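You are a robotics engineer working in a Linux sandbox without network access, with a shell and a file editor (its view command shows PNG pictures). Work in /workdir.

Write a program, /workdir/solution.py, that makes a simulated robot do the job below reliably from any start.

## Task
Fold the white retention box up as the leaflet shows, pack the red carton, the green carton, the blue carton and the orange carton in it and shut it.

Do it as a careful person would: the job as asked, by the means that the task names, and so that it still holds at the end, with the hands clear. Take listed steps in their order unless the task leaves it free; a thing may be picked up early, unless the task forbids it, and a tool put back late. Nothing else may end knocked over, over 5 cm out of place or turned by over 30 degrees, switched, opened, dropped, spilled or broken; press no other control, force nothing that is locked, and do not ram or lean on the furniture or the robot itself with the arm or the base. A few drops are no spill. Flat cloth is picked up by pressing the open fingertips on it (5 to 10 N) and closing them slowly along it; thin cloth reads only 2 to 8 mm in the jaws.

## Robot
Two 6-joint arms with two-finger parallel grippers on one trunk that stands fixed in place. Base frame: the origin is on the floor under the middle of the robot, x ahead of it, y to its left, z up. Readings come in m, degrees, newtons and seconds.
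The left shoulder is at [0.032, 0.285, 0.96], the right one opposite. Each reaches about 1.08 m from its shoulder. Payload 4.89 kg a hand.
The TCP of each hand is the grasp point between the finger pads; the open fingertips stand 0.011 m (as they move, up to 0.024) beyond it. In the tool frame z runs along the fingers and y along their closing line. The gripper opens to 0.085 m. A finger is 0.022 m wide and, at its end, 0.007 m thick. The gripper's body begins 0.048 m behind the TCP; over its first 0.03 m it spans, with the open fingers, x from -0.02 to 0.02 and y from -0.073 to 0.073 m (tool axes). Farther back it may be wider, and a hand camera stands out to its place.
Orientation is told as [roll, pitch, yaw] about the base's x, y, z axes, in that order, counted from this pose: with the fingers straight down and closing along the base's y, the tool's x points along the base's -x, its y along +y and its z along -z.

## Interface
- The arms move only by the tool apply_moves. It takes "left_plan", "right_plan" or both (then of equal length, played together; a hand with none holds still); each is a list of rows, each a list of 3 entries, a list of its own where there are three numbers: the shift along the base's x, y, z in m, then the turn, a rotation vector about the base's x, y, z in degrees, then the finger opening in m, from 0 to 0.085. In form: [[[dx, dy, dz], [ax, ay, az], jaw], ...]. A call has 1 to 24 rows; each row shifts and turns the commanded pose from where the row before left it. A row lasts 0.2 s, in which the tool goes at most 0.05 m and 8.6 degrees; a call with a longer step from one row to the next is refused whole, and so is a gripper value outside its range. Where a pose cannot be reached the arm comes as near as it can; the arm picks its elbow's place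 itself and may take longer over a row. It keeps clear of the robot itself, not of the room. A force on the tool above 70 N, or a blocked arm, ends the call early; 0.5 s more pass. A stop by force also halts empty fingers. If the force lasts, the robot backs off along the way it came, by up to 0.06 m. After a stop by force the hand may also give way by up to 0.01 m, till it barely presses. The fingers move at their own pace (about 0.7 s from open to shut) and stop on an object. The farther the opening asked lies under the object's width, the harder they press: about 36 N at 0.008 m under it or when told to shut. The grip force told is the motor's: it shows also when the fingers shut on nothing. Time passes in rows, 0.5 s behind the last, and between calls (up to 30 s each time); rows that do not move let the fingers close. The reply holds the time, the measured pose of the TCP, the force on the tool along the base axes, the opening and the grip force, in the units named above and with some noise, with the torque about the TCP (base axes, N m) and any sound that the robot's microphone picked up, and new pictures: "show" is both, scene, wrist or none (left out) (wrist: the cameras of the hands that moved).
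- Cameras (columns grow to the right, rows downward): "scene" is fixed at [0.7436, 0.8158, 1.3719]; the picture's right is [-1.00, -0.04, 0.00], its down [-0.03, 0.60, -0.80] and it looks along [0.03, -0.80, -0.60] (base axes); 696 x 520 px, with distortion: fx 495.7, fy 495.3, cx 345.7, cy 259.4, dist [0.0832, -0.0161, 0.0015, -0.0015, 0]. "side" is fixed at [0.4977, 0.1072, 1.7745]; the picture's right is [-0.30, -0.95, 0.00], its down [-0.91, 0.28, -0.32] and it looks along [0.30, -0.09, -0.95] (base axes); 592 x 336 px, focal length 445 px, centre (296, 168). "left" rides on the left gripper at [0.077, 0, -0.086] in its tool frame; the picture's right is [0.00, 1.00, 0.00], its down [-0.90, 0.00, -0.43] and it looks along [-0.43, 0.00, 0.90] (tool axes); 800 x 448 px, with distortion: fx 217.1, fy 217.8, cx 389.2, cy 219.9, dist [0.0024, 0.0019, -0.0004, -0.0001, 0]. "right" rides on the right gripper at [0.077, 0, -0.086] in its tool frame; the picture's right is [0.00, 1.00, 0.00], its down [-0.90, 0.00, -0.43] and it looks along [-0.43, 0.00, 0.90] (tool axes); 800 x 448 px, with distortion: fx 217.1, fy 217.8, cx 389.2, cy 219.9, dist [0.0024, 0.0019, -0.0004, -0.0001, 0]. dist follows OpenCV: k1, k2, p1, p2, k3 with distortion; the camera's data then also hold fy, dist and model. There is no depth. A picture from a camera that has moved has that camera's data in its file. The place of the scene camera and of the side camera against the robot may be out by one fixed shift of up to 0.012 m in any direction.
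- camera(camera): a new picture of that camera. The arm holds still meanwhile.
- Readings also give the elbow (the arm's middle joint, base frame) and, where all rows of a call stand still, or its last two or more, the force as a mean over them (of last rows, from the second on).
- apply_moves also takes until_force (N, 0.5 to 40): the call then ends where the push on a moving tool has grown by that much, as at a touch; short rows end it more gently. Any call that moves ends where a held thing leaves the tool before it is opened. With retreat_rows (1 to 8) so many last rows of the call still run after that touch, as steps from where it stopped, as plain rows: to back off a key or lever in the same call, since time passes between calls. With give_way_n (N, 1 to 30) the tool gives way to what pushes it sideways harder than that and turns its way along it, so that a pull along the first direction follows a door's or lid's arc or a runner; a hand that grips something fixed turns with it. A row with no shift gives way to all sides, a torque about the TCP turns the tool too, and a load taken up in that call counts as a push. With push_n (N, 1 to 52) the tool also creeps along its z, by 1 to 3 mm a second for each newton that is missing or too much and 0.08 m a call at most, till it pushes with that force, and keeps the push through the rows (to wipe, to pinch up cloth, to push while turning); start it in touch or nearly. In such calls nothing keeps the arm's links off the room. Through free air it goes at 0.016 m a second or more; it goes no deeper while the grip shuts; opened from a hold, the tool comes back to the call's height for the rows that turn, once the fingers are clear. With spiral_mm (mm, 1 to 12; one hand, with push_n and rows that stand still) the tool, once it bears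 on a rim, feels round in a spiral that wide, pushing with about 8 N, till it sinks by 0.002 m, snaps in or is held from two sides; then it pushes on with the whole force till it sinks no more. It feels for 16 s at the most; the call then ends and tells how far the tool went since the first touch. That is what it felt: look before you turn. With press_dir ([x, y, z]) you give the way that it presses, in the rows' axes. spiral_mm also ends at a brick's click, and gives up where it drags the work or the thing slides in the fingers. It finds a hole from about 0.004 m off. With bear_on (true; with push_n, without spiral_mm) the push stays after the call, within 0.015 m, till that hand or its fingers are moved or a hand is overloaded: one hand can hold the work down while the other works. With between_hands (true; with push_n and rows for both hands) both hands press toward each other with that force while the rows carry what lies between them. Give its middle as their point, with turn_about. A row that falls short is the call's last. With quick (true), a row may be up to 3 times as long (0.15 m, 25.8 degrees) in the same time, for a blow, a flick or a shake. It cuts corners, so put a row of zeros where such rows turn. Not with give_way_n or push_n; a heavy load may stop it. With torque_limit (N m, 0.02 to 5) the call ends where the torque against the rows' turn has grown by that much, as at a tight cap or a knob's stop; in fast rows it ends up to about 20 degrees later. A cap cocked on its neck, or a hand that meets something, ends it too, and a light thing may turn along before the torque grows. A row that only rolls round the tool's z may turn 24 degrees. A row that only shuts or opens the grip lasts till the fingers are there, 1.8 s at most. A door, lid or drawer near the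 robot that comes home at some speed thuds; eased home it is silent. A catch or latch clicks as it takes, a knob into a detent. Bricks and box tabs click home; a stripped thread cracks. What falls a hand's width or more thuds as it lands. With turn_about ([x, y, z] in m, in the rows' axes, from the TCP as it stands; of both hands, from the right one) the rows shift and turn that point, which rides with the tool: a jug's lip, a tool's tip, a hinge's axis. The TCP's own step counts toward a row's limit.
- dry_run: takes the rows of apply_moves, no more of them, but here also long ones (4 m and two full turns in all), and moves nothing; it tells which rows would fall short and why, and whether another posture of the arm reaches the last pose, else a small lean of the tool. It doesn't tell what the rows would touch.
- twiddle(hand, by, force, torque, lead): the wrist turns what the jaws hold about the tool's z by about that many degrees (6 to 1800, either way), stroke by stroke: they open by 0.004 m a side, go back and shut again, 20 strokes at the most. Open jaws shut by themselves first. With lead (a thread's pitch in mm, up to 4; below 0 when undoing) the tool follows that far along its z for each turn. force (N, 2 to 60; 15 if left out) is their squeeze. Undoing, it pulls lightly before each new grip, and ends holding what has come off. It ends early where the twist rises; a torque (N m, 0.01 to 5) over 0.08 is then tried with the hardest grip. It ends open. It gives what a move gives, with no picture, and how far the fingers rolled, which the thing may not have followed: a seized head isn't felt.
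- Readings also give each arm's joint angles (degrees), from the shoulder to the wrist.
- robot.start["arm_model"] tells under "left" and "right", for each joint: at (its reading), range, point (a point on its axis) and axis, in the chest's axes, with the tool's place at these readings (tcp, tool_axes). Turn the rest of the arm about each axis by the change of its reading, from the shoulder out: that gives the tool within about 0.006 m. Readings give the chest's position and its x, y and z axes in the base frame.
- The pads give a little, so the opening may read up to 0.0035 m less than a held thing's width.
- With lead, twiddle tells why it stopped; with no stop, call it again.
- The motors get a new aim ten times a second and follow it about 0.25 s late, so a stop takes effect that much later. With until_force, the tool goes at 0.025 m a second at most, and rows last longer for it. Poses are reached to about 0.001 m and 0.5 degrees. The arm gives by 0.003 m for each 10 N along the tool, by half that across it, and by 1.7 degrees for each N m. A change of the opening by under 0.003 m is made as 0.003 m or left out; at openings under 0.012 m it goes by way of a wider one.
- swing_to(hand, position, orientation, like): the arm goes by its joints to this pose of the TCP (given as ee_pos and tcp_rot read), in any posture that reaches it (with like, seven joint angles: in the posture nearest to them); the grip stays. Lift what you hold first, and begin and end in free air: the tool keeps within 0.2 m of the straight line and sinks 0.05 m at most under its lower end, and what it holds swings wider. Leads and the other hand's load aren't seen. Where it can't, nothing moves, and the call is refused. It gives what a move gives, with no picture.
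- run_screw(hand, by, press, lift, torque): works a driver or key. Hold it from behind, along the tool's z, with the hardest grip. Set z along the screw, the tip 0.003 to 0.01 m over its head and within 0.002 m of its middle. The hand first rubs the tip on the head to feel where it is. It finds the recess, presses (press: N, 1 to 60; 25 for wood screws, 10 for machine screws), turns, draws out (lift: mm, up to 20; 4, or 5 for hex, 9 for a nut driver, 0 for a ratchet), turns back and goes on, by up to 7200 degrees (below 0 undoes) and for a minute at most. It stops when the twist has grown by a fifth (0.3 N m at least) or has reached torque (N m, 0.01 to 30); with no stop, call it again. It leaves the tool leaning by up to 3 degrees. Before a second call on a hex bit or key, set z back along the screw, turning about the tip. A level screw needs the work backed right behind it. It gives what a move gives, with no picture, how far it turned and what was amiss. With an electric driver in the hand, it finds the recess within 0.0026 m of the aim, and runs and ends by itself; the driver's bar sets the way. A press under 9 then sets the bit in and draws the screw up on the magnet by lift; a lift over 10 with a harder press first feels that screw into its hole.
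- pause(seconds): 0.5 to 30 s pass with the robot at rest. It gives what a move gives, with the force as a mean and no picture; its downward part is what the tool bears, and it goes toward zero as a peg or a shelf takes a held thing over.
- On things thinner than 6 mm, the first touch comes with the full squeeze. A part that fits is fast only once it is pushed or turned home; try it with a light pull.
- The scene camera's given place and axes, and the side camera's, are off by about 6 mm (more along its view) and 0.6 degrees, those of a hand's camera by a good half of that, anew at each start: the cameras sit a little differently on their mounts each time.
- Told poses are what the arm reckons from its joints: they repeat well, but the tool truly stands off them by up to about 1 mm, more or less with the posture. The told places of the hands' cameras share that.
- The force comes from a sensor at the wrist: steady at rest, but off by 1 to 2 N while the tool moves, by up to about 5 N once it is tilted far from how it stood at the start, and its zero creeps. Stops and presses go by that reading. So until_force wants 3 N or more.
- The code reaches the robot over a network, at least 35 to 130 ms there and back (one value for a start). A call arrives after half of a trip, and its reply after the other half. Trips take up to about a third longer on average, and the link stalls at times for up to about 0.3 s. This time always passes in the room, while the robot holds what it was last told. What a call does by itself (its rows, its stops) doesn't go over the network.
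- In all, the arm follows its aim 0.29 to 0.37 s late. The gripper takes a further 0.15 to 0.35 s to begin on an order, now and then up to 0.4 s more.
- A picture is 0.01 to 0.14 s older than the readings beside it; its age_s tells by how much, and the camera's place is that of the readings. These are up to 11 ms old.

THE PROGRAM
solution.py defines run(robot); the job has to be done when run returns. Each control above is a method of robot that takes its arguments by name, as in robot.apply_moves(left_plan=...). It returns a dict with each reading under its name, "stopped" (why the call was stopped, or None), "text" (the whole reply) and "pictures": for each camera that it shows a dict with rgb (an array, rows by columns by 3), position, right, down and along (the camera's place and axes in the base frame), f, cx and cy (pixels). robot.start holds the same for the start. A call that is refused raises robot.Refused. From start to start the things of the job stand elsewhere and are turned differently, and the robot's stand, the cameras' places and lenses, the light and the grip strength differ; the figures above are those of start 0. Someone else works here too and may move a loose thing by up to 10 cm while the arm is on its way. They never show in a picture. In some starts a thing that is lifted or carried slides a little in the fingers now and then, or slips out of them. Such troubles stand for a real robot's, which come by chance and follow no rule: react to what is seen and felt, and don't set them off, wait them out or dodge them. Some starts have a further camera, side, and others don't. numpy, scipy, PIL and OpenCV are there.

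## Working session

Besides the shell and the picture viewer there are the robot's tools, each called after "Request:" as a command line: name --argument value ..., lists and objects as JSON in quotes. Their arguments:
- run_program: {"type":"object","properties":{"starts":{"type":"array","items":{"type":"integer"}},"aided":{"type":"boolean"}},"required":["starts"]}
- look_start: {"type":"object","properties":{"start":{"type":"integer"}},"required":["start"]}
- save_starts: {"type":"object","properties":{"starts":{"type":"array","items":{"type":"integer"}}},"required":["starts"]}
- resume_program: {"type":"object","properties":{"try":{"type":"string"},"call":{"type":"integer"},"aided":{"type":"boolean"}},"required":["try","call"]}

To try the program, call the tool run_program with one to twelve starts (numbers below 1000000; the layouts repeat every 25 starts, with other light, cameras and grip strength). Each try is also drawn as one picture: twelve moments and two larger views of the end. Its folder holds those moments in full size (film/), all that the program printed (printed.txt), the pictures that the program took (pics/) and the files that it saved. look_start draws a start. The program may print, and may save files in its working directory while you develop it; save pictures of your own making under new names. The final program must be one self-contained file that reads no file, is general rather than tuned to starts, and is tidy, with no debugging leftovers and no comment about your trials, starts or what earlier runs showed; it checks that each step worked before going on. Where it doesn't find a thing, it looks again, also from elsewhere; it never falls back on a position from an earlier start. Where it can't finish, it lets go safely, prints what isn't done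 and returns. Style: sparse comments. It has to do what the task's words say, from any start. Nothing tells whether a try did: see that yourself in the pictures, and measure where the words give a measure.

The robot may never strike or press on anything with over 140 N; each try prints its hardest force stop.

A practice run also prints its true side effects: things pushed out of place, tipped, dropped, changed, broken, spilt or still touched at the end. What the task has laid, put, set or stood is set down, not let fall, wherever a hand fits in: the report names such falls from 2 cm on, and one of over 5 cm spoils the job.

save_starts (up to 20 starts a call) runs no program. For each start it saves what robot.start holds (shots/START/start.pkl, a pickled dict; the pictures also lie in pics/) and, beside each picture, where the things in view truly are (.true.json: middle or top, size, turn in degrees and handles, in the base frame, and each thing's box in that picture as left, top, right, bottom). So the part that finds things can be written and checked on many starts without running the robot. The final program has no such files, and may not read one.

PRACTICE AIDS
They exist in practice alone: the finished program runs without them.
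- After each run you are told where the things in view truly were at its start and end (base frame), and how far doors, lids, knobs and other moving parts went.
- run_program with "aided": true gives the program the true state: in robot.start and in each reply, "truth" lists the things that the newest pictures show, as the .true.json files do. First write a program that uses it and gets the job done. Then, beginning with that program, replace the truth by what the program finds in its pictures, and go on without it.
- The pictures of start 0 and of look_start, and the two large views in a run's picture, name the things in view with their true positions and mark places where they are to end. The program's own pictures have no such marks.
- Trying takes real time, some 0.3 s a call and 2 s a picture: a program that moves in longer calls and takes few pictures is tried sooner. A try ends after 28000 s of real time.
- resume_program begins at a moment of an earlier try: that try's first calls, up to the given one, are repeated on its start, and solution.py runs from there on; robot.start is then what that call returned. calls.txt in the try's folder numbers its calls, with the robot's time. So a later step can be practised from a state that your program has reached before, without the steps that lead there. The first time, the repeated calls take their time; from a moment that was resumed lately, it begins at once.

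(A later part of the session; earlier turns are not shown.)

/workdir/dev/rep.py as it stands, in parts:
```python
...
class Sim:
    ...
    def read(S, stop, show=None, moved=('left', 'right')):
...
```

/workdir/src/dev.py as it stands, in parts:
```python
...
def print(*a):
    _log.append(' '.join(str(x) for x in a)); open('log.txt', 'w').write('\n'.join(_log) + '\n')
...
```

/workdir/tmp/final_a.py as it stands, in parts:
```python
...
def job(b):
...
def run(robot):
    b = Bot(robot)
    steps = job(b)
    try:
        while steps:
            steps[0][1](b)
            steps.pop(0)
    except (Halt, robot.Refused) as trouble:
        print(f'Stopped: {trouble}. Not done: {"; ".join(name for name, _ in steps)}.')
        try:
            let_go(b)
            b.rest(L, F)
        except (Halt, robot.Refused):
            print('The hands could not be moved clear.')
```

```bash
cd /workdir; sed -n 860,1150p solution.py
```

```text
        first = [(-8, 40, 14), (60, 25, 12)] if sx < 0 else [(20, 8, 15), (55, 8, 12)]
    path = [against(*k) for k in graded(22, *first, (110, 12, 12), (140, 5, 12), (top, 5, 12))]
    passing = b.at(vec(sx * 120, -130, 110), tool(180, 0, -10))
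    b.expect({side: 90, f'{side} front ear': -35, f'{side} back ear': -35})
    b.move(F, passing, b.shifted(path[0], vec(sx * 25, 0, 85)), b.shifted(path[0], vec(sx * 20, 0, 0)))
    b.move(F, *path, still=2)
    b.dwell(3)
    b.move(F, against(130, 8, 12), against(110, 10, 12), against(80, 10, 12), beside(b, sx, 40, 90, 5), passing)


def raise_sides(b, short, tries):
    hold(b, L, 0, 30, tool(90, 0, 30))
    for sx, side in SIDE.items():
        if side in short:
            raise_side(b, sx, 163 + 2 * tries)
    unhold(b, L)


def fork(b, hand, pose, start, top, rest, seconds, lead=6):
    """Turns a panel that lies between the almost shut fingers past its angle, and brings it back."""
    b.move(hand, pose(start, 6), still=2)
    b.move(hand, *[pose(a, 6, lead=lead) for a in np.linspace(start, top, 2 + int(top - start) // 8)[1:]], still=2)
    b.dwell(seconds)
    b.move(hand, *[pose(a, 6, lead=ahead) for a, ahead in graded(9, (top, lead), (rest, 0))[1:]])
    b.move(hand, pose(rest, 25), still=2)


def fold_ear(b, hand, sx, top, rest):
    sy = OUT[hand]
    name = f'{SIDE[sx]} {END[sy]} ear'
    start = b.angle(name)

    def pose(a, jaw, z=33, lead=0):
        return b.at(vec(sx * (91.4 - 47 * sin(a)), sy * (73.2 + 47 * cos(a)), z),
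                    tool(90 * sy + sx * sy * (a + lead) + 180 * (sx < 0)), jaw)

    b.expect({name: rest, SIDE[sx]: 88})
    b.move(hand, *b.via(hand, pose(start, 50, 90)), pose(start, 50, 66), still=2)
    b.feel(hand, pose(start, 50))
    fork(b, hand, pose, start, top, rest + 2, 3, lead=9.5)
    b.move(hand, pose(rest + 2, 25, 90))


def fold_ears(b, short, tries):
    hand, helper = (F, L) if 'front' in short[0] else (L, F)
    if helper == L:
        hold(b, L, 0, 30, tool(90, 0, 30))
    else:
        hold(b, F, -20, -15, tool(-90, -8, -27))
    top, rest = (144, 83) if hand == F else (151, 89)
    for name in short:
        fold_ear(b, hand, -1 if 'near' in name else 1, top + 3 * tries, rest)
    unhold(b, helper)


def lift(b, hand, r, x, top):
    """Raises the front or the back wall with a finger that reaches under it from beyond the table's edge."""
    sy, R = OUT[hand], tool(180, -55)
    x = min(x, b.local(vec(b.edge, b.origin[1] + sy * (76.5 + r), 0))[0] - 19)

    def pose(a, out=0):
        p = vec(x - out, sy * (76.5 + r * cos(a) + 1.5 * sin(a)), 1.5 + r * sin(a) - 1.5 * cos(a))
        return b.at(p + 18 * R[:, 2], R, corner=(-11, -7 * sy))

    b.move(hand, b.at(vec(-150, sy * (50 + r), b.tip(hand)[2]), tool(180, -30, 10 * sy)),
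           b.shifted(pose(0, 32), 60 * UP), pose(-2, 32), pose(-2))
    b.move(hand, *map(pose, np.linspace(0, top, 14)), still=2)
    b.dwell(2)
    b.move(hand, *map(pose, np.linspace(top, 0.4 * top, 5)[1:]), pose(0.4 * top, 36))


def square_side(b, sx):
    """Pushes a side upright, so that its ear fits under the wall top."""
    b.move(F, beside(b, sx, 22, 115, 6, -45), beside(b, sx, 22, 44, 6, -45), still=1)
    b.move(F, beside(b, sx, -0.5, 44, 6, -45), step=5, still=8)
    b.move(F, beside(b, sx, 15, 44, 6, -45), beside(b, sx, 15, 115, 6, -45))


def on_inner_wall(x, wall, top, inner, r, off=0):
    """A point off the inner wall's outer face, r from its crease, and that face's normal."""
    angles = np.cumsum([wall, top, inner])
    normal = vec(0, -sin(angles[2]), -cos(angles[2]))
    p = vec(x, -76.5 - cos(angles) @ [53.1, 6.8, r], 1.5 + sin(angles) @ [53.1, 6.8, r])
    return p + normal * (1.5 + off), normal


def roll_over(b):
    """Rolls the wall top and the inner wall over the upright front wall, and lets them spring back."""
    def pose(wall, top, inner, r, lean, off=0):
        return b.touching(*on_inner_wall(-30, wall, top, inner, r, off), tool(180, 0, -lean))

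    b.expect({'front': 52, 'top': 55, 'inner': 18})
    b.move(F, b.at(vec(-60, -215, 130), tool(180, -10, -25)), b.at(vec(-70, -215, 70), tool(180, -20, -35)),
           pose(40, 0, 0, 39, 56, 12), pose(44, 0, 0, 39, 56))
    b.move(F, *chain(pose, 6, (44, 0, 0, 39, 56), (90, 0, 0, 32, 42)), still=1)
    b.move(F, *chain(pose, 8, (90, 0, 0, 32, 42), (90, 50, 8, 11, 26)), still=1)
    b.move(F, *chain(pose, 6, (90, 50, 8, 11, 26), (90, 97, 12, 13, 5)), still=1)
    b.dwell(1.5)
    b.move(F, *chain(pose, 4, (90, 97, 12, 13, 5), (90, 97, 14, 26, 5), (90, 97, 42, 38, 5)), still=1)
    b.dwell(1.5)
    b.move(F, *chain(pose, 7, (90, 97, 42, 38, 5), (53, 56, 20, 34, 30)), pose(53, 56, 20, 34, 30, 25))


def tuck(b):
    """One finger closes the inner wall down while the other keeps the front wall upright; they end pinching both."""
    def pose(wall, top, inner, lean, gap, off=0):
        return b.at(on_inner_wall(-50, wall, top, inner, 39, off)[0], tool(180, 0, -lean), gap, (0, gap / 2))

    def astride(slope, r, lean):
        tip = on_inner_wall(-50, 90, 85, 5 + slope, r)[0]
        gap = (tip[1] + 78) / cos(lean)
        return b.at(tip, tool(180, 0, -lean), gap, (0, gap / 2))

    def pinch(z, gap, jaw):
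        return b.at(vec(-50, -78, z), tool(), gap, (0, -gap / 2))._replace(jaw=jaw)

    start = 52, 55, 18, 48, 58
    b.expect({'front': 50, 'top': 50, 'inner': 50})
    b.move(F, pose(*start, off=25), still=3)
    b.move(F, pose(*start), *chain(pose, 12, start, (88, 68, 26, 20, 51)), still=1)
    b.move(F, *chain(astride, 6, (0, 39, 20), (20, 39, 16), (45, 39, 10)), still=1)
    # The tabs scrape over the floor: they jam unless the finger pushes low down and drags upward.
    b.move(F, *chain(astride, 5, (45, 39, 10), (60, 47, 0), (69, 45, 0)), still=1)
    b.move(F, *[pinch(*k) for k in graded(10, (12, 24, 18), (14, 20, 12), (17, 14, 4), (19, 10, 0))], still=3)
    for rise in (0, 2, 2, 2, 0):
        b.move(F, b.by(F, rise * UP), still=4)
        if 6 < b.width(F) < 11:
            return
    raise Blocked('the inner wall did not go down')


def seat(b):
    """L presses on the wall top while F works the tabs into their slots."""
    R = tool(90, 9, 14)
    b.move(L, b.by(L, 20 * UP), b.at(vec(45, 10, 90), R), b.at(vec(50, -72, 90), R), still=1)
    b.move(L, b.at(vec(50, -72, 66), R))
    for _ in range(4):
        b.press(L, 22, bear_on=True)
        for jaw in (4, 13):
            b.move(F, b.by(F, jaw=jaw), still=4)
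        b.press(L, 45)
        if b.heard.count('click') >= 2 or b.tip(L)[2] < 56:
            b.assume({'top': 94, 'inner': 86, 'near': 90, 'far': 90, 'near front ear': 90, 'far front ear': 90})
            b.expect({'front': 90})
            break
    b.move(L, b.by(L, 35 * UP), b.by(L, vec(0, 110, 60)))
    b.move(F, b.by(F, jaw=32), still=2)
    b.move(F, b.by(F, 75 * UP))


def fold_front(b, *_):
    hold(b, L, 28, 18, tool(90, 5, 25))
    if b.angle('front') < 38:
        b.expect({'front': 48})
        lift(b, F, 88, -86, 88)
        inspect(b, F)
        if b.angle('front') < 38:
            raise Blocked('the front wall did not rise')
    for sx in SIDE:
        square_side(b, sx)
    if b.angle('top') + b.angle('inner') < 55:
        roll_over(b)
    tuck(b)
    seat(b)


def hold_for_lid(b):
    hold(b, F, 12, -10, tool(-90, 12, -18))


def raise_back(b, *_):
    """Swings the back wall upright; it springs back to about a third of that."""
    hold_for_lid(b)
    b.expect({'back': 37, 'lid': 8})
    if b.angle('flap') < 20:
        lift(b, L, 215, -78, 92)
    else:
        lift(b, L, 170, -88.5, 92)
    b.move(L, b.by(L, vec(-30, 15, 70)))
    unhold(b, F)


class Lid:
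    """The lid's frame: x as in the box, u along it from its hinge, n out of its inner face."""

    def __init__(self, b, back, lid):
        self.b, self.axes = b, turn(back + lid - 90, 0, 0)
        self.hinge = vec(0, 76.5 + 53.2 * cos(back), 1.5 + 53.2 * sin(back))

    def point(self, x, u, n):
        return self.hinge + self.axes @ vec(x, -n, u)

    def at(self, x, u, n, R, jaw=0):
        return self.b.at(self.point(x, u, n), self.axes @ R, jaw)


def fork_wing(b, lid, sx):
    def pose(a, jaw, u=106, lead=0):
        return lid.at(sx * (87 + 33 * cos(a)), u, 33 * sin(a), tool(180 - sx * (a + lead), 0, -12 * sin(a)), jaw)

    start = b.angle(f'{SIDE[sx]} wing')
    b.expect({f'{SIDE[sx]} wing': 59})
    b.move(L, lid.at(0, 240, 20, tool()), pose(start, 70, 215), still=2)
    b.move(L, pose(start, 70))
    fork(b, L, pose, start, 105, 60, 1.5)
    b.move(L, pose(60, 25, 215))


def fork_flap(b, lid, top):
    def pose(a, jaw, out=0, lead=0):
        r = 24 + out * cos(30)
        return lid.at(-25 - out * sin(30), 143 + r * cos(a), r * sin(a), turn(a + lead, 0, 0) @ tool(180, -30), jaw)

    start = b.angle('flap')
    b.expect({'flap': 58})
    b.move(L, lid.at(0, 240, 20, tool()), pose(start, 60, 45), still=2)
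    b.move(L, pose(start, 60))
    fork(b, L, pose, start, top, 60, 1.5)
    b.move(L, pose(60, 25, 45))


def fork_lid_parts(b, short, tries):
    hold_for_lid(b)
    lid = Lid(b, b.angle('back'), b.angle('lid'))
    b.expect({name: b.angle(name) for name in ('back', 'lid')})
    for sx, side in SIDE.items():
        if f'{side} wing' in short:
            fork_wing(b, lid, sx)
    if 'flap' in short:
        fork_flap(b, lid, 105 + 4 * tries)
    unhold(b, F)


def press_wing(b, sx, top):
    """Leans a wing inward, lays the lid on the table by it and presses it almost flat."""
    back, lid = b.angle('back'), b.angle('lid')

    def pose(raised, x, n, lean):
        return b.at(Lid(b, raised * back, raised * lid).point(sx * x, 85, n), tool(180, sx * lean), corner=(sx * 11, 0))

    def on_wing(a):
        return pose(0, 87 + 33.7 * cos(a) + 1.5 * sin(a), 33.7 * sin(a) - 1.5 * cos(a), 5)

    b.expect({f'{SIDE[sx]} wing': 94, 'back': 25, 'lid': 5})
    b.move(L, pose(1, 130, 100, 8), pose(1, 130, 20, 8))
    b.move(L, pose(1, 108, 20, 8), pose(1, 80, 30, 8), step=8, still=1)
    b.move(L, *[pose(raised, 80, 30, 8) for raised in np.linspace(1, 0, 7)[1:]], still=1)
    b.move(L, *map(on_wing, np.linspace(112, top, 7)), still=2)
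    b.dwell(3)
    b.move(L, *map(on_wing, np.linspace(top, 110, 5)[1:]),
           pose(0.4, 82, 30, 8), pose(0.4, 115, 30, 8), pose(0.4, 115, 110, 8))


def press_wings(b, short, tries):
    hold(b, F, 0, -5, tool(-90, 0, -18), force=42, jaw=84)
    for name in short:
        if b.bent:
            inspect(b, L)
        press_wing(b, -1 if 'near' in name else 1, 167 + 2 * tries)
    unhold(b, F)


# Cartons

def search(b, colours):
    """Finds cartons on the table, from as many viewpoints as it takes."""
    best = {}
    for lean, y in ((28, 300), (0, 330), (18, 480), (18, 160)):
        b.rest(L, F, lean=lean, y=y)
        views = b.views(b.shoot(L, F))
        for colour in colours:
            carton = find_carton(b, views, colour)
            if carton and (colour not in best or carton.misfit < best[colour].misfit):
                best[colour] = carton
        if len(best) == len(colours) and all(carton.misfit < 2.5 for carton in best.values()):
            break
    b.cartons.update(best)
    for colour in colours:
        if colour not in best:
            raise Halt(f'the {colour} carton was not found')


def spot(b, hand, colour, misfit=3):
    """Looks at a carton from close above; whether it is clearly seen where it was expected."""
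    before, carton = b.cartons[colour], find_carton(b, b.views(b.shoot(hand)), colour)
    if carton is None:
        search(b, [colour])
        return False
    b.cartons[colour] = carton
    return carton.misfit < misfit and norm(carton.p - before.p) < 25
```

```bash
cd /workdir; cat src/build; grep -n "job" src/dev.py src/x*.py | head; python3 -m pyflakes solution.py 2>&1 | head
```

```text
#!/usr/bin/env python
"""build [final | dev] [stop=N] [resume=RUN:STEP]"""
import sys, glob, pickle
src = ''.join(open(f).read() for f in sorted(glob.glob('/workdir/src/[1-5]_*.py'))); opts = dict(a.split('=') for a in sys.argv[2:])
if sys.argv[1] == 'dev':
    src += open('/workdir/src/dev.py').read()
    if 'exp' in opts: src += open('/workdir/src/%s.py' % opts['exp']).read()
    if 'stop' in opts: src += 'STOP = %s\n' % opts['stop']
    if 'resume' in opts:
        run, step = opts['resume'].split(':'); d = glob.glob('/workdir/runs/%s*' % run)[0]
        snap = [s for s in pickle.load(open(d + '/snaps.pkl', 'rb')) if s['step'] == int(step)][0]; src += 'RESUME = %r\n' % snap; print(d, 'call', snap['call'])
open(opts.get('out', '/workdir/solution.py'), 'w').write(src)
src/dev.py:63:_find, _job, _run, _choose = find_carton, job, run, choose_grasp
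src/dev.py:70:def job(b):
src/dev.py:71:    steps = _job(b)
python3.13: No module named pyflakes
```

```bash
cd /workdir; sed -i 's/^def job(b):/def job():/; s/steps = job(b)/steps = job()/' src/5_pack.py; sed -n 66,80p src/dev.py; src/build final; diff solution.py tmp/final_a.py; cp solution.py tmp/final_b.py; python3 - <<'EOF'
import ast,sys
src=open('/workdir/solution.py').read()
t=ast.parse(src)
for f in ast.walk(t):
    if isinstance(f,ast.FunctionDef):
        names={n.id for n in ast.walk(f) if isinstance(n,ast.Name)}
        for a in f.args.args:
            if a.arg not in names and a.arg not in('self','_'): print('unused arg',f.name,a.arg)
allnames=[n.id for n in ast.walk(t) if isinstance(n,ast.Name) and isinstance(n.ctx,ast.Load)]+[n.attr for n in ast.walk(t) if isinstance(n,ast.Attribute)]
for f in ast.walk(t):
    if isinstance(f,(ast.FunctionDef,ast.ClassDef)) and f.name not in allnames and not f.name.startswith('__'): print('unused def',f.name)
sys.path.insert(0,'/workdir'); import solution; print(len(solution.job()),'steps')
EOF
grep -n -E "open\(|truth|pickle|print\(" solution.py
```

```text
    print('  carton', colour, c and (c.p[:2], round(c.yaw), int(c.size[2]), round(c.misfit, 1)), c and t and c.p[:2] - np.array(t['centre'][:2]) * [1000, 1000 * views[0].handed])
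    return c
def choose_grasp(b, colour, *a):
    g = _choose(b, colour, *a); print('  grasp', colour, g.hand, g.awkward, g.opening, round(g.height), '%.1f' % g.room(BLANK.raised(b.state), others(b, colour))); return g
def job(b):
    steps = _job(b)
    def wrap(i, f):
        def g(b):
            SNAPS.append(dict(step=i, call=CALLS[0] + (RESUME or {}).get('call', 0), side=b.side, state=b.state.tolist(), edge=b.edge and float(b.edge), mounts={k: v.tolist() for k, v in b.mounts.items()}, heard=b.heard, free=list(b.free_slots),
                              cartons={k: (c.p.tolist(), float(c.yaw), c.size.tolist()) for k, c in b.cartons.items()}, jaw={k: float(v) for k, v in b.jaw.items()}))
            pickle.dump(SNAPS, open('snaps.pkl', 'wb')); print('== step', i, steps[i][0], 'call', CALLS[0], *(('edge %.1f' % b.edge, b.mounts) if i == 1 else ()))
            try: f(b)
            except Halt: raise
            except Exception: print(traceback.format_exc()); raise
        return g
1414c1414
< def job():
---
> def job(b):
1437c1437
<     steps = job()
---
>     steps = job(b)
unused def run
16 steps
1443:        print(f'Stopped: {trouble}. Not done: {"; ".join(name for name, _ in steps)}.')
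1448:            print('The hands could not be moved clear.')
```

```bash
cd /workdir; sed -i 's/^def job(b):/def job():/; s/steps = _job(b)/steps = _job()/' src/dev.py; cmp solution.py tmp/final_b.py && echo ok
```

```text
ok
```

Request:
run_program --starts '[324,325,326,327,328,329,330,331,332,333,334,335]'

```text
start 324: the program ran to its end; ended at 917 s after 455 calls; force stops 0; side effects: none; picture: runs/078_start324/film.png
truly, at the start (base frame, m): white retention box middle [0.756, -0.029, 0.741], turned 154.0 degrees; red carton middle [1.026, 0.198, 0.75], turned 9.0 degrees; white retention box inside top [0.755, -0.031, 0.743], turned 154.0 degrees; green carton middle [0.883, 0.258, 0.75], turned 79.0 degrees; blue carton middle [0.702, -0.39, 0.75], turned -117.0 degrees; orange carton middle [1.102, -0.3, 0.75], turned 147.0 degrees; white retention box lid flap middle [0.628, -0.295, 0.741], turned to 0.0 degrees (shut 90.0, open 0.0); white retention box left lid wing middle [0.764, -0.26, 0.741], turned to 0.0 degrees (shut 90.0, open 0.0); white retention box right front ear middle [0.694, 0.114, 0.741], turned to -0.0 degrees (shut 90.0, open 0.0); white retention box lid middle [0.669, -0.211, 0.741], turned to -0.0 degrees (shut 90.0, open 0.0); white retention box right side middle [0.65, 0.022, 0.741], turned to -0.0 degrees (shut 90.0, open 0.0); white retention box left back ear middle [0.818, -0.173, 0.741], turned to 0.0 degrees (shut 90.0, open 0.0); white retention box right lid wing middle [0.571, -0.167, 0.741], turned to 0.0 degrees (shut 90.0, open 0.0); white retention box wall top middle [0.814, 0.091, 0.741], turned to -0.0 degrees (shut 90.0, open 0.0); white retention box inner wall middle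 [0.827, 0.117, 0.741], turned to -0.0 degrees (shut 90.0, open 0.0); white retention box front wall middle [0.801, 0.064, 0.741], turned to -0.0 degrees (shut 90.0, open 0.0)
truly, at the end (base frame, m): white retention box middle [0.73, 0.025, 0.741], turned -179.0 degrees; red carton middle [0.693, -0.004, 0.753], turned 1.0 degrees; white retention box inside top [0.73, 0.023, 0.743], turned -179.0 degrees; green carton middle [0.768, -0.004, 0.753], turned 0.0 degrees; blue carton middle [0.692, 0.05, 0.753], turned -179.0 degrees; orange carton middle [0.766, 0.05, 0.753], turned -179.0 degrees; white retention box wall top middle [0.729, 0.098, 0.794], turned to 94.5 degrees (shut 90.0, open 0.0); white retention box front wall middle [0.729, 0.102, 0.768], turned to 89.5 degrees (shut 90.0, open 0.0); white retention box lid flap middle [0.729, 0.09, 0.774], turned to 87.8 degrees (shut 90.0, open 0.0); white retention box inner wall middle [0.729, 0.095, 0.768], turned to 84.7 degrees (shut 90.0, open 0.0); white retention box right front ear middle [0.668, 0.098, 0.767], turned to 89.6 degrees (shut 90.0, open 0.0); white retention box left front ear middle [0.791, 0.099, 0.767], turned to 89.6 degrees (shut 90.0, open 0.0); white retention box back wall middle [0.731, -0.053, 0.768], turned to 87.6 degrees (shut 90.0, open 0.0); white retention box right back ear middle [0.669, -0.049, 0.767], turned to 89.5 degrees (shut 90.0, open 0.0); white retention box left back ear middle [0.792, -0.048, 0.767], turned to 89.5 degrees (shut 90.0, open 0.0); white retention box lid middle [0.73, 0.018, 0.795], turned to 91.9 degrees (shut 90.0, open 0.0)
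truly, parts that move: white retention box lid flap turns from 90 (shut) to 0 (open) degrees: 0 at the start, -3.9 to 114 on the way, 87.8 at the end; white retention box left lid wing turns from 90 (shut) to 0 (open) degrees: 0 at the start, 0 to 165.3 on the way, 94.4 at the end; white retention box right front ear turns from 90 (shut) to 0 (open) degrees: -0 at the start, -70.3 to 144.8 on the way, 89.6 at the end; white retention box lid turns from 90 (shut) to 0 (open) degrees: -0 at the start, -1.4 to 91.9 on the way, 91.9 at the end; white retention box right side turns from 90 (shut) to 0 (open) degrees: -0 at the start, -1.5 to 158.4 on the way, 91.3 at the end; white retention box left back ear turns from 90 (shut) to 0 (open) degrees: 0 at the start, -70.6 to 155.8 on the way, 89.5 at the end; white retention box right lid wing turns from 90 (shut) to 0 (open) degrees: 0 at the start, 0 to 162.7 on the way, 93.3 at the end; white retention box wall top turns from 90 (shut) to 0 (open) degrees: -0 at the start, -0 to 98.9 on the way, 94.5 at the end

start 325: the program ran to its end; ended at 892 s after 429 calls; force stops 0; side effects: none; picture: runs/078_start325/film.png
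truly, at the start (base frame, m): white retention box middle [0.758, -0.028, 0.741], turned -41.0 degrees; red carton middle [0.907, 0.421, 0.75], turned 113.0 degrees; white retention box inside top [0.759, -0.027, 0.743], turned -41.0 degrees; green carton middle [0.845, 0.325, 0.75], turned -139.0 degrees; blue carton middle [0.665, -0.337, 0.75], turned 31.0 degrees; orange carton middle [0.868, -0.366, 0.75], turned 47.0 degrees; white retention box left lid wing middle [0.811, 0.197, 0.741], turned to 0.0 degrees (shut 90.0, open 0.0); white retention box left back ear middle [0.736, 0.126, 0.741], turned to 0.0 degrees (shut 90.0, open 0.0); white retention box inner wall middle [0.652, -0.151, 0.741], turned to -0.0 degrees (shut 90.0, open 0.0); white retention box wall top middle [0.671, -0.129, 0.741], turned to -0.0 degrees (shut 90.0, open 0.0); white retention box left side middle [0.669, 0.049, 0.741], turned to -0.0 degrees (shut 90.0, open 0.0); white retention box lid middle [0.89, 0.124, 0.741], turned to 0.0 degrees (shut 90.0, open 0.0); white retention box front wall middle [0.691, -0.106, 0.741], turned to -0.0 degrees (shut 90.0, open 0.0); white retention box back wall middle [0.826, 0.05, 0.741], turned to -0.0 degrees (shut 90.0, open 0.0); white retention box lid flap middle [0.951, 0.195, 0.741], turned to 0.0 degrees (shut 90.0, open 0.0); white retention box right front ear middle [0.78, -0.183, 0.741], turned to -0.0 degrees (shut 90.0, open 0.0)
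truly, at the end (base frame, m): white retention box middle [0.682, -0.021, 0.741], turned -1.0 degrees; red carton middle [0.645, 0.007, 0.753], turned 179.0 degrees; white retention box inside top [0.682, -0.019, 0.743], turned -1.0 degrees; green carton middle [0.72, 0.007, 0.753], turned 179.0 degrees; blue carton middle [0.644, -0.047, 0.753], turned -1.0 degrees; orange carton middle [0.719, -0.048, 0.753], turned -1.0 degrees; white retention box wall top middle [0.681, -0.094, 0.794], turned to 94.5 degrees (shut 90.0, open 0.0); white retention box front wall middle [0.681, -0.098, 0.768], turned to 89.5 degrees (shut 90.0, open 0.0); white retention box right front ear middle [0.742, -0.095, 0.767], turned to 89.6 degrees (shut 90.0, open 0.0); white retention box lid flap middle [0.681, -0.086, 0.773], turned to 87.7 degrees (shut 90.0, open 0.0); white retention box inner wall middle [0.681, -0.09, 0.768], turned to 84.7 degrees (shut 90.0, open 0.0); white retention box left front ear middle [0.618, -0.093, 0.768], turned to 89.6 degrees (shut 90.0, open 0.0); white retention box back wall middle [0.683, 0.057, 0.768], turned to 87.6 degrees (shut 90.0, open 0.0); white retention box right back ear middle [0.744, 0.052, 0.767], turned to 89.5 degrees (shut 90.0, open 0.0); white retention box left back ear middle [0.62, 0.054, 0.768], turned to 89.5 degrees (shut 90.0, open 0.0); white retention box lid middle [0.682, -0.014, 0.795], turned to 92.0 degrees (shut 90.0, open 0.0)
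truly, parts that move: white retention box left lid wing turns from 90 (shut) to 0 (open) degrees: 0 at the start, 0 to 163.4 on the way, 93.6 at the end; white retention box left back ear turns from 90 (shut) to 0 (open) degrees: 0 at the start, -62.4 to 155.4 on the way, 89.5 at the end; white retention box inner wall turns from 90 (shut) to 0 (open) degrees: -0 at the start, -0 to 108.7 on the way, 84.7 at the end; white retention box wall top turns from 90 (shut) to 0 (open) degrees: -0 at the start, -0 to 98.6 on the way, 94.5 at the end; white retention box left side turns from 90 (shut) to 0 (open) degrees: -0 at the start, -0.1 to 156.1 on the way, 89.9 at the end; white retention box lid turns from 90 (shut) to 0 (open) degrees: 0 at the start, -1.8 to 92 on the way, 92 at the end; white retention box front wall turns from 90 (shut) to 0 (open) degrees: -0 at the start, -0.5 to 90.5 on the way, 89.5 at the end; white retention box back wall turns from 90 (shut) to 0 (open) degrees: -0 at the start, -1 to 90.5 on the way, 87.6 at the end

start 326: the program ran to its end; ended at 898 s after 431 calls; force stops 0; side effects: none; picture: runs/078_start326/film.png
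truly, at the start (base frame, m): white retention box middle [0.748, 0.036, 0.741], turned -179.0 degrees; red carton middle [0.835, 0.367, 0.75], turned -20.0 degrees; white retention box inside top [0.748, 0.034, 0.743], turned -179.0 degrees; green carton middle [0.966, 0.386, 0.75], turned 15.0 degrees; blue carton middle [0.95, -0.333, 0.75], turned 113.0 degrees; orange carton middle [0.751, -0.348, 0.75], turned 129.0 degrees; white retention box lid flap middle [0.751, -0.259, 0.741], turned to 0.0 degrees (shut 90.0, open 0.0); white retention box inner wall middle [0.746, 0.198, 0.741], turned to -0.0 degrees (shut 90.0, open 0.0); white retention box right front ear middle [0.629, 0.137, 0.741], turned to -0.0 degrees (shut 90.0, open 0.0); white retention box wall top middle [0.747, 0.169, 0.741], turned to -0.0 degrees (shut 90.0, open 0.0); white retention box right lid wing middle [0.643, -0.17, 0.741], turned to 0.0 degrees (shut 90.0, open 0.0); white retention box front wall middle [0.747, 0.139, 0.741], turned to -0.0 degrees (shut 90.0, open 0.0); white retention box lid middle [0.75, -0.165, 0.741], turned to 0.0 degrees (shut 90.0, open 0.0); white retention box right side middle [0.63, 0.035, 0.741], turned to -0.0 degrees (shut 90.0, open 0.0); white retention box right back ear middle [0.631, -0.068, 0.741], turned to 0.0 degrees (shut 90.0, open 0.0); white retention box left lid wing middle [0.858, -0.167, 0.741], turned to 0.0 degrees (shut 90.0, open 0.0)
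truly, at the end (base frame, m): white retention box middle [0.73, 0.024, 0.741], turned -179.0 degrees; red carton middle [0.693, -0.004, 0.753], turned 1.0 degrees; white retention box inside top [0.73, 0.022, 0.743], turned -179.0 degrees; green carton middle [0.767, -0.004, 0.753], turned 0.0 degrees; blue carton middle [0.692, 0.05, 0.753], turned -179.0 degrees; orange carton middle [0.768, 0.05, 0.753], turned -179.0 degrees; white retention box wall top middle [0.729, 0.098, 0.794], turned to 94.5 degrees (shut 90.0, open 0.0); white retention box front wall middle [0.729, 0.101, 0.768], turned to 89.5 degrees (shut 90.0, open 0.0); white retention box lid flap middle [0.729, 0.089, 0.773], turned to 87.6 degrees (shut 90.0, open 0.0); white retention box inner wall middle [0.729, 0.094, 0.768], turned to 84.7 degrees (shut 90.0, open 0.0); white retention box right front ear middle [0.667, 0.097, 0.767], turned to 89.6 degrees (shut 90.0, open 0.0); white retention box left front ear middle [0.791, 0.098, 0.767], turned to 89.6 degrees (shut 90.0, open 0.0); white retention box back wall middle [0.731, -0.054, 0.768], turned to 87.6 degrees (shut 90.0, open 0.0); white retention box right back ear middle [0.669, -0.05, 0.767], turned to 89.5 degrees (shut 90.0, open 0.0); white retention box left back ear middle [0.792, -0.049, 0.767], turned to 89.5 degrees (shut 90.0, open 0.0); white retention box lid middle [0.73, 0.017, 0.795], turned to 92.0 degrees (shut 90.0, open 0.0)
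truly, parts that move: white retention box lid flap turns from 90 (shut) to 0 (open) degrees: 0 at the start, -2.8 to 110.8 on the way, 87.6 at the end; white retention box inner wall turns from 90 (shut) to 0 (open) degrees: -0 at the start, -0 to 108.5 on the way, 84.7 at the end; white retention box right front ear turns from 90 (shut) to 0 (open) degrees: -0 at the start, -68.9 to 151.4 on the way, 89.6 at the end; white retention box wall top turns from 90 (shut) to 0 (open) degrees: -0 at the start, -0 to 99 on the way, 94.5 at the end; white retention box right lid wing turns from 90 (shut) to 0 (open) degrees: 0 at the start, 0 to 162.6 on the way, 93.4 at the end; white retention box front wall turns from 90 (shut) to 0 (open) degrees: -0 at the start, -0.1 to 90.5 on the way, 89.5 at the end; white retention box lid turns from 90 (shut) to 0 (open) degrees: 0 at the start, -1.7 to 92 on the way, 92 at the end; white retention box right side turns from 90 (shut) to 0 (open) degrees: -0 at the start, -0.1 to 158 on the way, 91.3 at the end

start 327: the program ran to its end; ended at 972 s after 462 calls; force stops 0; side effects: none; picture: runs/078_start327/film.png
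truly, at the start (base frame, m): white retention box middle [0.802, 0.011, 0.741], turned 155.0 degrees; red carton middle [0.787, 0.286, 0.75], turned -64.0 degrees; white retention box inside top [0.802, 0.01, 0.743], turned 155.0 degrees; green carton middle [0.97, 0.219, 0.75], turned 123.0 degrees; blue carton middle [0.756, -0.394, 0.75], turned -132.0 degrees; orange carton middle [0.901, -0.422, 0.75], turned -64.0 degrees; white retention box right front ear middle [0.738, 0.154, 0.741], turned to -0.0 degrees (shut 90.0, open 0.0); white retention box lid flap middle [0.679, -0.257, 0.741], turned to 0.0 degrees (shut 90.0, open 0.0); white retention box inner wall middle [0.87, 0.159, 0.741], turned to -0.0 degrees (shut 90.0, open 0.0); white retention box wall top middle [0.858, 0.132, 0.741], turned to -0.0 degrees (shut 90.0, open 0.0); white retention box front wall middle [0.845, 0.105, 0.741], turned to -0.0 degrees (shut 90.0, open 0.0); white retention box right side middle [0.695, 0.061, 0.741], turned to 0.0 degrees (shut 90.0, open 0.0); white retention box left lid wing middle [0.814, -0.219, 0.741], turned to 0.0 degrees (shut 90.0, open 0.0); white retention box lid middle [0.718, -0.172, 0.741], turned to 0.0 degrees (shut 90.0, open 0.0); white retention box right lid wing middle [0.619, -0.13, 0.741], turned to 0.0 degrees (shut 90.0, open 0.0); white retention box back wall middle [0.759, -0.083, 0.741], turned to -0.0 degrees (shut 90.0, open 0.0)
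truly, at the end (base frame, m): white retention box middle [0.73, 0.021, 0.741], turned -180.0 degrees; red carton middle [0.692, -0.007, 0.753], turned 0.0 degrees; white retention box inside top [0.73, 0.02, 0.743], turned -180.0 degrees; green carton middle [0.769, -0.006, 0.753], turned -179.0 degrees; blue carton middle [0.69, 0.047, 0.753], turned -179.0 degrees; orange carton middle [0.767, 0.048, 0.753], turned 1.0 degrees; white retention box wall top middle [0.729, 0.095, 0.794], turned to 94.5 degrees (shut 90.0, open 0.0); white retention box front wall middle [0.729, 0.098, 0.768], turned to 89.5 degrees (shut 90.0, open 0.0); white retention box lid flap middle [0.729, 0.086, 0.773], turned to 87.6 degrees (shut 90.0, open 0.0); white retention box inner wall middle [0.729, 0.091, 0.768], turned to 84.7 degrees (shut 90.0, open 0.0); white retention box right front ear middle [0.667, 0.094, 0.767], turned to 89.6 degrees (shut 90.0, open 0.0); white retention box left front ear middle [0.791, 0.095, 0.767], turned to 89.6 degrees (shut 90.0, open 0.0); white retention box back wall middle [0.73, -0.056, 0.768], turned to 87.6 degrees (shut 90.0, open 0.0); white retention box right back ear middle [0.668, -0.053, 0.767], turned to 89.5 degrees (shut 90.0, open 0.0); white retention box left back ear middle [0.792, -0.052, 0.767], turned to 89.5 degrees (shut 90.0, open 0.0); white retention box lid middle [0.73, 0.014, 0.795], turned to 92.1 degrees (shut 90.0, open 0.0)
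truly, parts that move: white retention box right front ear turns from 90 (shut) to 0 (open) degrees: -0 at the start, -69.9 to 144.2 on the way, 89.6 at the end; white retention box lid flap turns from 90 (shut) to 0 (open) degrees: 0 at the start, 0 to 110.7 on the way, 87.6 at the end; white retention box inner wall turns from 90 (shut) to 0 (open) degrees: -0 at the start, -0 to 109.1 on the way, 84.7 at the end; white retention box wall top turns from 90 (shut) to 0 (open) degrees: -0 at the start, -0 to 99 on the way, 94.5 at the end; white retention box front wall turns from 90 (shut) to 0 (open) degrees: -0 at the start, -0 to 90.5 on the way, 89.5 at the end; white retention box right side turns from 90 (shut) to 0 (open) degrees: 0 at the start, -1.2 to 158.3 on the way, 91.2 at the end; white retention box left lid wing turns from 90 (shut) to 0 (open) degrees: 0 at the start, 0 to 164.5 on the way, 94.4 at the end; white retention box lid turns from 90 (shut) to 0 (open) degrees: 0 at the start, -1.7 to 92.1 on the way, 92.1 at the end

start 328: the program ran to its end; ended at 930 s after 459 calls; force stops 0; side effects: none; picture: runs/078_start328/film.png
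truly, at the start (base frame, m): white retention box middle [0.774, -0.023, 0.741], turned -154.0 degrees; red carton middle [0.792, 0.31, 0.75], turned 28.0 degrees; white retention box inside top [0.775, -0.024, 0.743], turned -154.0 degrees; green carton middle [0.83, 0.218, 0.75], turned -120.0 degrees; blue carton middle [1.043, -0.315, 0.75], turned 175.0 degrees; orange carton middle [0.688, -0.361, 0.75], turned 10.0 degrees; white retention box inner wall middle [0.703, 0.123, 0.741], turned to -0.0 degrees (shut 90.0, open 0.0); white retention box wall top middle [0.716, 0.097, 0.741], turned to -0.0 degrees (shut 90.0, open 0.0); white retention box front wall middle [0.729, 0.07, 0.741], turned to -0.0 degrees (shut 90.0, open 0.0); white retention box right front ear middle [0.623, 0.018, 0.741], turned to -0.0 degrees (shut 90.0, open 0.0); white retention box right lid wing middle [0.768, -0.253, 0.741], turned to 0.0 degrees (shut 90.0, open 0.0); white retention box left front ear middle [0.835, 0.121, 0.741], turned to -0.0 degrees (shut 90.0, open 0.0); white retention box right back ear middle [0.714, -0.167, 0.741], turned to 0.0 degrees (shut 90.0, open 0.0); white retention box right side middle [0.668, -0.075, 0.741], turned to 0.0 degrees (shut 90.0, open 0.0); white retention box lid flap middle [0.904, -0.287, 0.741], turned to 0.0 degrees (shut 90.0, open 0.0); white retention box lid middle [0.863, -0.203, 0.741], turned to 0.0 degrees (shut 90.0, open 0.0)
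truly, at the end (base frame, m): white retention box middle [0.68, 0.02, 0.741], turned -179.0 degrees; red carton middle [0.643, -0.009, 0.753], turned 1.0 degrees; white retention box inside top [0.68, 0.019, 0.743], turned -179.0 degrees; green carton middle [0.718, -0.008, 0.753], turned -179.0 degrees; blue carton middle [0.642, 0.045, 0.753], turned -179.0 degrees; orange carton middle [0.717, 0.046, 0.753], turned 1.0 degrees; white retention box wall top middle [0.679, 0.094, 0.794], turned to 94.7 degrees (shut 90.0, open 0.0); white retention box front wall middle [0.679, 0.097, 0.768], turned to 89.5 degrees (shut 90.0, open 0.0); white retention box left front ear middle [0.741, 0.095, 0.768], turned to 89.6 degrees (shut 90.0, open 0.0); white retention box lid flap middle [0.679, 0.086, 0.773], turned to 87.6 degrees (shut 90.0, open 0.0); white retention box inner wall middle [0.679, 0.09, 0.768], turned to 84.5 degrees (shut 90.0, open 0.0); white retention box right front ear middle [0.617, 0.093, 0.767], turned to 89.6 degrees (shut 90.0, open 0.0); white retention box back wall middle [0.681, -0.057, 0.768], turned to 87.6 degrees (shut 90.0, open 0.0); white retention box left back ear middle [0.743, -0.052, 0.767], turned to 89.5 degrees (shut 90.0, open 0.0); white retention box right back ear middle [0.62, -0.054, 0.767], turned to 89.5 degrees (shut 90.0, open 0.0); white retention box lid middle [0.68, 0.013, 0.795], turned to 92.0 degrees (shut 90.0, open 0.0)
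truly, parts that move: white retention box inner wall turns from 90 (shut) to 0 (open) degrees: -0 at the start, -0 to 108.5 on the way, 84.5 at the end; white retention box wall top turns from 90 (shut) to 0 (open) degrees: -0 at the start, -0 to 99 on the way, 94.7 at the end; white retention box front wall turns from 90 (shut) to 0 (open) degrees: -0 at the start, -0.1 to 90.5 on the way, 89.5 at the end; white retention box right front ear turns from 90 (shut) to 0 (open) degrees: -0 at the start, -70.9 to 144.8 on the way, 89.6 at the end; white retention box right lid wing turns from 90 (shut) to 0 (open) degrees: 0 at the start, 0 to 163.8 on the way, 93.8 at the end; white retention box left front ear turns from 90 (shut) to 0 (open) degrees: -0 at the start, -67.4 to 145.1 on the way, 89.6 at the end; white retention box right back ear turns from 90 (shut) to 0 (open) degrees: 0 at the start, -70.9 to 152.3 on the way, 89.5 at the end; white retention box right side turns from 90 (shut) to 0 (open) degrees: 0 at the start, -1.3 to 158.6 on the way, 91.2 at the end

start 329: the program ran to its end; ended at 906 s after 442 calls; force stops 0; side effects: none; picture: runs/078_start329/film.png
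truly, at the start (base frame, m): white retention box middle [0.729, 0.03, 0.741], turned -172.0 degrees; red carton middle [0.975, 0.24, 0.75], turned 160.0 degrees; white retention box inside top [0.73, 0.028, 0.743], turned -172.0 degrees; green carton middle [0.748, 0.317, 0.75], turned -100.0 degrees; blue carton middle [0.694, -0.369, 0.75], turned 105.0 degrees; orange carton middle [0.86, -0.318, 0.75], turned -110.0 degrees; white retention box right lid wing middle [0.651, -0.187, 0.741], turned to 0.0 degrees (shut 90.0, open 0.0); white retention box right front ear middle [0.599, 0.116, 0.741], turned to -0.0 degrees (shut 90.0, open 0.0); white retention box lid flap middle [0.769, -0.262, 0.741], turned to 0.0 degrees (shut 90.0, open 0.0); white retention box lid middle [0.757, -0.169, 0.741], turned to 0.0 degrees (shut 90.0, open 0.0); white retention box right back ear middle [0.626, -0.088, 0.741], turned to 0.0 degrees (shut 90.0, open 0.0); white retention box inner wall middle [0.707, 0.191, 0.741], turned to -0.0 degrees (shut 90.0, open 0.0); white retention box wall top middle [0.711, 0.162, 0.741], turned to -0.0 degrees (shut 90.0, open 0.0); white retention box front wall middle [0.715, 0.132, 0.741], turned to -0.0 degrees (shut 90.0, open 0.0); white retention box right side middle [0.612, 0.014, 0.741], turned to 0.0 degrees (shut 90.0, open 0.0); white retention box back wall middle [0.743, -0.072, 0.741], turned to -0.0 degrees (shut 90.0, open 0.0)
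truly, at the end (base frame, m): white retention box middle [0.682, 0.022, 0.741], turned -179.0 degrees; red carton middle [0.644, -0.008, 0.753], turned -179.0 degrees; white retention box inside top [0.682, 0.021, 0.743], turned -179.0 degrees; green carton middle [0.72, -0.005, 0.753], turned -179.0 degrees; blue carton middle [0.642, 0.047, 0.753], turned -179.0 degrees; orange carton middle [0.719, 0.049, 0.753], turned -179.0 degrees; white retention box wall top middle [0.68, 0.096, 0.794], turned to 94.6 degrees (shut 90.0, open 0.0); white retention box left front ear middle [0.742, 0.097, 0.767], turned to 89.6 degrees (shut 90.0, open 0.0); white retention box front wall middle [0.68, 0.099, 0.768], turned to 89.5 degrees (shut 90.0, open 0.0); white retention box lid flap middle [0.68, 0.088, 0.775], turned to 88.0 degrees (shut 90.0, open 0.0); white retention box inner wall middle [0.68, 0.092, 0.768], turned to 84.6 degrees (shut 90.0, open 0.0); white retention box right front ear middle [0.618, 0.094, 0.768], turned to 89.6 degrees (shut 90.0, open 0.0); white retention box back wall middle [0.684, -0.055, 0.768], turned to 87.6 degrees (shut 90.0, open 0.0); white retention box left back ear middle [0.745, -0.05, 0.767], turned to 89.5 degrees (shut 90.0, open 0.0); white retention box right back ear middle [0.621, -0.053, 0.768], turned to 89.5 degrees (shut 90.0, open 0.0); white retention box lid middle [0.682, 0.015, 0.796], turned to 91.5 degrees (shut 90.0, open 0.0)
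truly, parts that move: white retention box right lid wing turns from 90 (shut) to 0 (open) degrees: 0 at the start, 0 to 162.9 on the way, 93.3 at the end; white retention box right front ear turns from 90 (shut) to 0 (open) degrees: -0 at the start, -63.6 to 146.6 on the way, 89.6 at the end; white retention box lid flap turns from 90 (shut) to 0 (open) degrees: 0 at the start, 0 to 111.9 on the way, 88 at the end; white retention box lid turns from 90 (shut) to 0 (open) degrees: 0 at the start, -1.7 to 91.6 on the way, 91.5 at the end; white retention box right back ear turns from 90 (shut) to 0 (open) degrees: 0 at the start, -63.5 to 151.7 on the way, 89.5 at the end; white retention box inner wall turns from 90 (shut) to 0 (open) degrees: -0 at the start, -0 to 109.4 on the way, 84.6 at the end; white retention box wall top turns from 90 (shut) to 0 (open) degrees: -0 at the start, -0 to 98.7 on the way, 94.6 at the end; white retention box front wall turns from 90 (shut) to 0 (open) degrees: -0 at the start, -0.2 to 90.5 on the way, 89.5 at the end

start 330: the program ran to its end; ended at 829 s after 392 calls; force stops 0; side effects: none; picture: runs/078_start330/film.png
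truly, at the start (base frame, m): white retention box middle [0.828, -0.082, 0.741], turned 151.0 degrees; red carton middle [0.96, 0.348, 0.75], turned 167.0 degrees; white retention box inside top [0.827, -0.083, 0.743], turned 151.0 degrees; green carton middle [0.746, 0.346, 0.75], turned -151.0 degrees; blue carton middle [0.678, -0.54, 0.75], turned -175.0 degrees; orange carton middle [0.88, -0.463, 0.75], turned 72.0 degrees; white retention box lid flap middle [0.685, -0.339, 0.741], turned to 0.0 degrees (shut 90.0, open 0.0); white retention box lid middle [0.73, -0.258, 0.741], turned to 0.0 degrees (shut 90.0, open 0.0); white retention box left lid wing middle [0.823, -0.312, 0.741], turned to 0.0 degrees (shut 90.0, open 0.0); white retention box right lid wing middle [0.635, -0.209, 0.741], turned to 0.0 degrees (shut 90.0, open 0.0); white retention box back wall middle [0.778, -0.172, 0.741], turned to -0.0 degrees (shut 90.0, open 0.0); white retention box left back ear middle [0.882, -0.228, 0.741], turned to 0.0 degrees (shut 90.0, open 0.0); white retention box right back ear middle [0.675, -0.114, 0.741], turned to 0.0 degrees (shut 90.0, open 0.0); white retention box right front ear middle [0.774, 0.065, 0.741], turned to -0.0 degrees (shut 90.0, open 0.0); white retention box right side middle [0.725, -0.024, 0.741], turned to -0.0 degrees (shut 90.0, open 0.0); white retention box left side middle [0.931, -0.139, 0.741], turned to -0.0 degrees (shut 90.0, open 0.0)
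truly, at the end (base frame, m): white retention box middle [0.681, 0.021, 0.741], turned -179.0 degrees; red carton middle [0.643, -0.008, 0.753], turned -179.0 degrees; white retention box inside top [0.681, 0.02, 0.743], turned -179.0 degrees; green carton middle [0.718, -0.007, 0.753], turned -180.0 degrees; blue carton middle [0.642, 0.045, 0.753], turned -179.0 degrees; orange carton middle [0.718, 0.047, 0.753], turned 1.0 degrees; white retention box wall top middle [0.679, 0.095, 0.794], turned to 94.6 degrees (shut 90.0, open 0.0); white retention box left front ear middle [0.742, 0.096, 0.768], turned to 89.6 degrees (shut 90.0, open 0.0); white retention box front wall middle [0.679, 0.098, 0.768], turned to 89.5 degrees (shut 90.0, open 0.0); white retention box lid flap middle [0.68, 0.087, 0.773], turned to 87.5 degrees (shut 90.0, open 0.0); white retention box inner wall middle [0.679, 0.091, 0.768], turned to 84.6 degrees (shut 90.0, open 0.0); white retention box right front ear middle [0.617, 0.094, 0.768], turned to 89.6 degrees (shut 90.0, open 0.0); white retention box back wall middle [0.682, -0.056, 0.768], turned to 87.6 degrees (shut 90.0, open 0.0); white retention box left back ear middle [0.744, -0.051, 0.768], turned to 89.5 degrees (shut 90.0, open 0.0); white retention box right back ear middle [0.62, -0.053, 0.768], turned to 89.5 degrees (shut 90.0, open 0.0); white retention box lid middle [0.681, 0.014, 0.795], turned to 92.2 degrees (shut 90.0, open 0.0)
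truly, parts that move: white retention box lid flap turns from 90 (shut) to 0 (open) degrees: 0 at the start, -3.3 to 111.7 on the way, 87.5 at the end; white retention box lid turns from 90 (shut) to 0 (open) degrees: 0 at the start, -1.8 to 92.2 on the way, 92.2 at the end; white retention box left lid wing turns from 90 (shut) to 0 (open) degrees: 0 at the start, 0 to 162.4 on the way, 93 at the end; white retention box right lid wing turns from 90 (shut) to 0 (open) degrees: 0 at the start, 0 to 162.2 on the way, 92.8 at the end; white retention box back wall turns from 90 (shut) to 0 (open) degrees: -0 at the start, -1.1 to 90.5 on the way, 87.6 at the end; white retention box left back ear turns from 90 (shut) to 0 (open) degrees: 0 at the start, -68.4 to 151.6 on the way, 89.5 at the end; white retention box right back ear turns from 90 (shut) to 0 (open) degrees: 0 at the start, -66.3 to 158.3 on the way, 89.5 at the end; white retention box right front ear turns from 90 (shut) to 0 (open) degrees: -0 at the start, -66.4 to 144.3 on the way, 89.6 at the end

start 331: the program ran to its end; ended at 893 s after 431 calls; force stops 0; side effects: none; picture: runs/078_start331/film.png
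truly, at the start (base frame, m): white retention box middle [0.796, 0.03, 0.741], turned -159.0 degrees; red carton middle [0.676, 0.266, 0.75], turned -36.0 degrees; white retention box inside top [0.797, 0.029, 0.743], turned -159.0 degrees; green carton middle [0.737, 0.39, 0.75], turned -2.0 degrees; blue carton middle [0.642, -0.224, 0.75], turned -94.0 degrees; orange carton middle [0.723, -0.426, 0.75], turned -131.0 degrees; white retention box inner wall middle [0.737, 0.182, 0.741], turned to -0.0 degrees (shut 90.0, open 0.0); white retention box wall top middle [0.748, 0.154, 0.741], turned to -0.0 degrees (shut 90.0, open 0.0); white retention box front wall middle [0.759, 0.126, 0.741], turned to -0.0 degrees (shut 90.0, open 0.0); white retention box left front ear middle [0.869, 0.169, 0.741], turned to -0.0 degrees (shut 90.0, open 0.0); white retention box right front ear middle [0.649, 0.083, 0.741], turned to -0.0 degrees (shut 90.0, open 0.0); white retention box right lid wing middle [0.77, -0.199, 0.741], turned to 0.0 degrees (shut 90.0, open 0.0); white retention box right back ear middle [0.723, -0.108, 0.741], turned to 0.0 degrees (shut 90.0, open 0.0); white retention box left side middle [0.906, 0.073, 0.741], turned to 0.0 degrees (shut 90.0, open 0.0); white retention box right side middle [0.686, -0.013, 0.741], turned to 0.0 degrees (shut 90.0, open 0.0); white retention box lid middle [0.869, -0.157, 0.741], turned to 0.0 degrees (shut 90.0, open 0.0)
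truly, at the end (base frame, m): white retention box middle [0.68, 0.023, 0.741], turned -179.0 degrees; red carton middle [0.642, -0.006, 0.753], turned 1.0 degrees; white retention box inside top [0.68, 0.021, 0.743], turned -179.0 degrees; green carton middle [0.719, -0.005, 0.753], turned 1.0 degrees; blue carton middle [0.641, 0.048, 0.753], turned 1.0 degrees; orange carton middle [0.717, 0.049, 0.753], turned -179.0 degrees; white retention box wall top middle [0.679, 0.096, 0.794], turned to 94.5 degrees (shut 90.0, open 0.0); white retention box left front ear middle [0.741, 0.097, 0.768], turned to 89.6 degrees (shut 90.0, open 0.0); white retention box front wall middle [0.679, 0.1, 0.768], turned to 89.5 degrees (shut 90.0, open 0.0); white retention box lid flap middle [0.679, 0.088, 0.773], turned to 87.4 degrees (shut 90.0, open 0.0); white retention box inner wall middle [0.679, 0.093, 0.768], turned to 84.7 degrees (shut 90.0, open 0.0); white retention box right front ear middle [0.617, 0.095, 0.767], turned to 89.6 degrees (shut 90.0, open 0.0); white retention box back wall middle [0.681, -0.055, 0.768], turned to 87.6 degrees (shut 90.0, open 0.0); white retention box left back ear middle [0.743, -0.05, 0.768], turned to 89.5 degrees (shut 90.0, open 0.0); white retention box right back ear middle [0.619, -0.052, 0.767], turned to 89.5 degrees (shut 90.0, open 0.0); white retention box lid middle [0.68, 0.016, 0.795], turned to 92.3 degrees (shut 90.0, open 0.0)
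truly, parts that move: white retention box inner wall turns from 90 (shut) to 0 (open) degrees: -0 at the start, -0 to 109 on the way, 84.7 at the end; white retention box wall top turns from 90 (shut) to 0 (open) degrees: -0 at the start, -0.1 to 98.6 on the way, 94.5 at the end; white retention box front wall turns from 90 (shut) to 0 (open) degrees: -0 at the start, -0 to 90.5 on the way, 89.5 at the end; white retention box left front ear turns from 90 (shut) to 0 (open) degrees: -0 at the start, -67.6 to 142.3 on the way, 89.6 at the end; white retention box right front ear turns from 90 (shut) to 0 (open) degrees: -0 at the start, -69.7 to 144.9 on the way, 89.6 at the end; white retention box right lid wing turns from 90 (shut) to 0 (open) degrees: 0 at the start, 0 to 163 on the way, 93.5 at the end; white retention box right back ear turns from 90 (shut) to 0 (open) degrees: 0 at the start, -69.7 to 152.9 on the way, 89.5 at the end; white retention box left side turns from 90 (shut) to 0 (open) degrees: 0 at the start, 0 to 157.7 on the way, 89.8 at the end

start 332: the program ran to its end; ended at 891 s after 438 calls; force stops 0; side effects: none; picture: runs/078_start332/film.png
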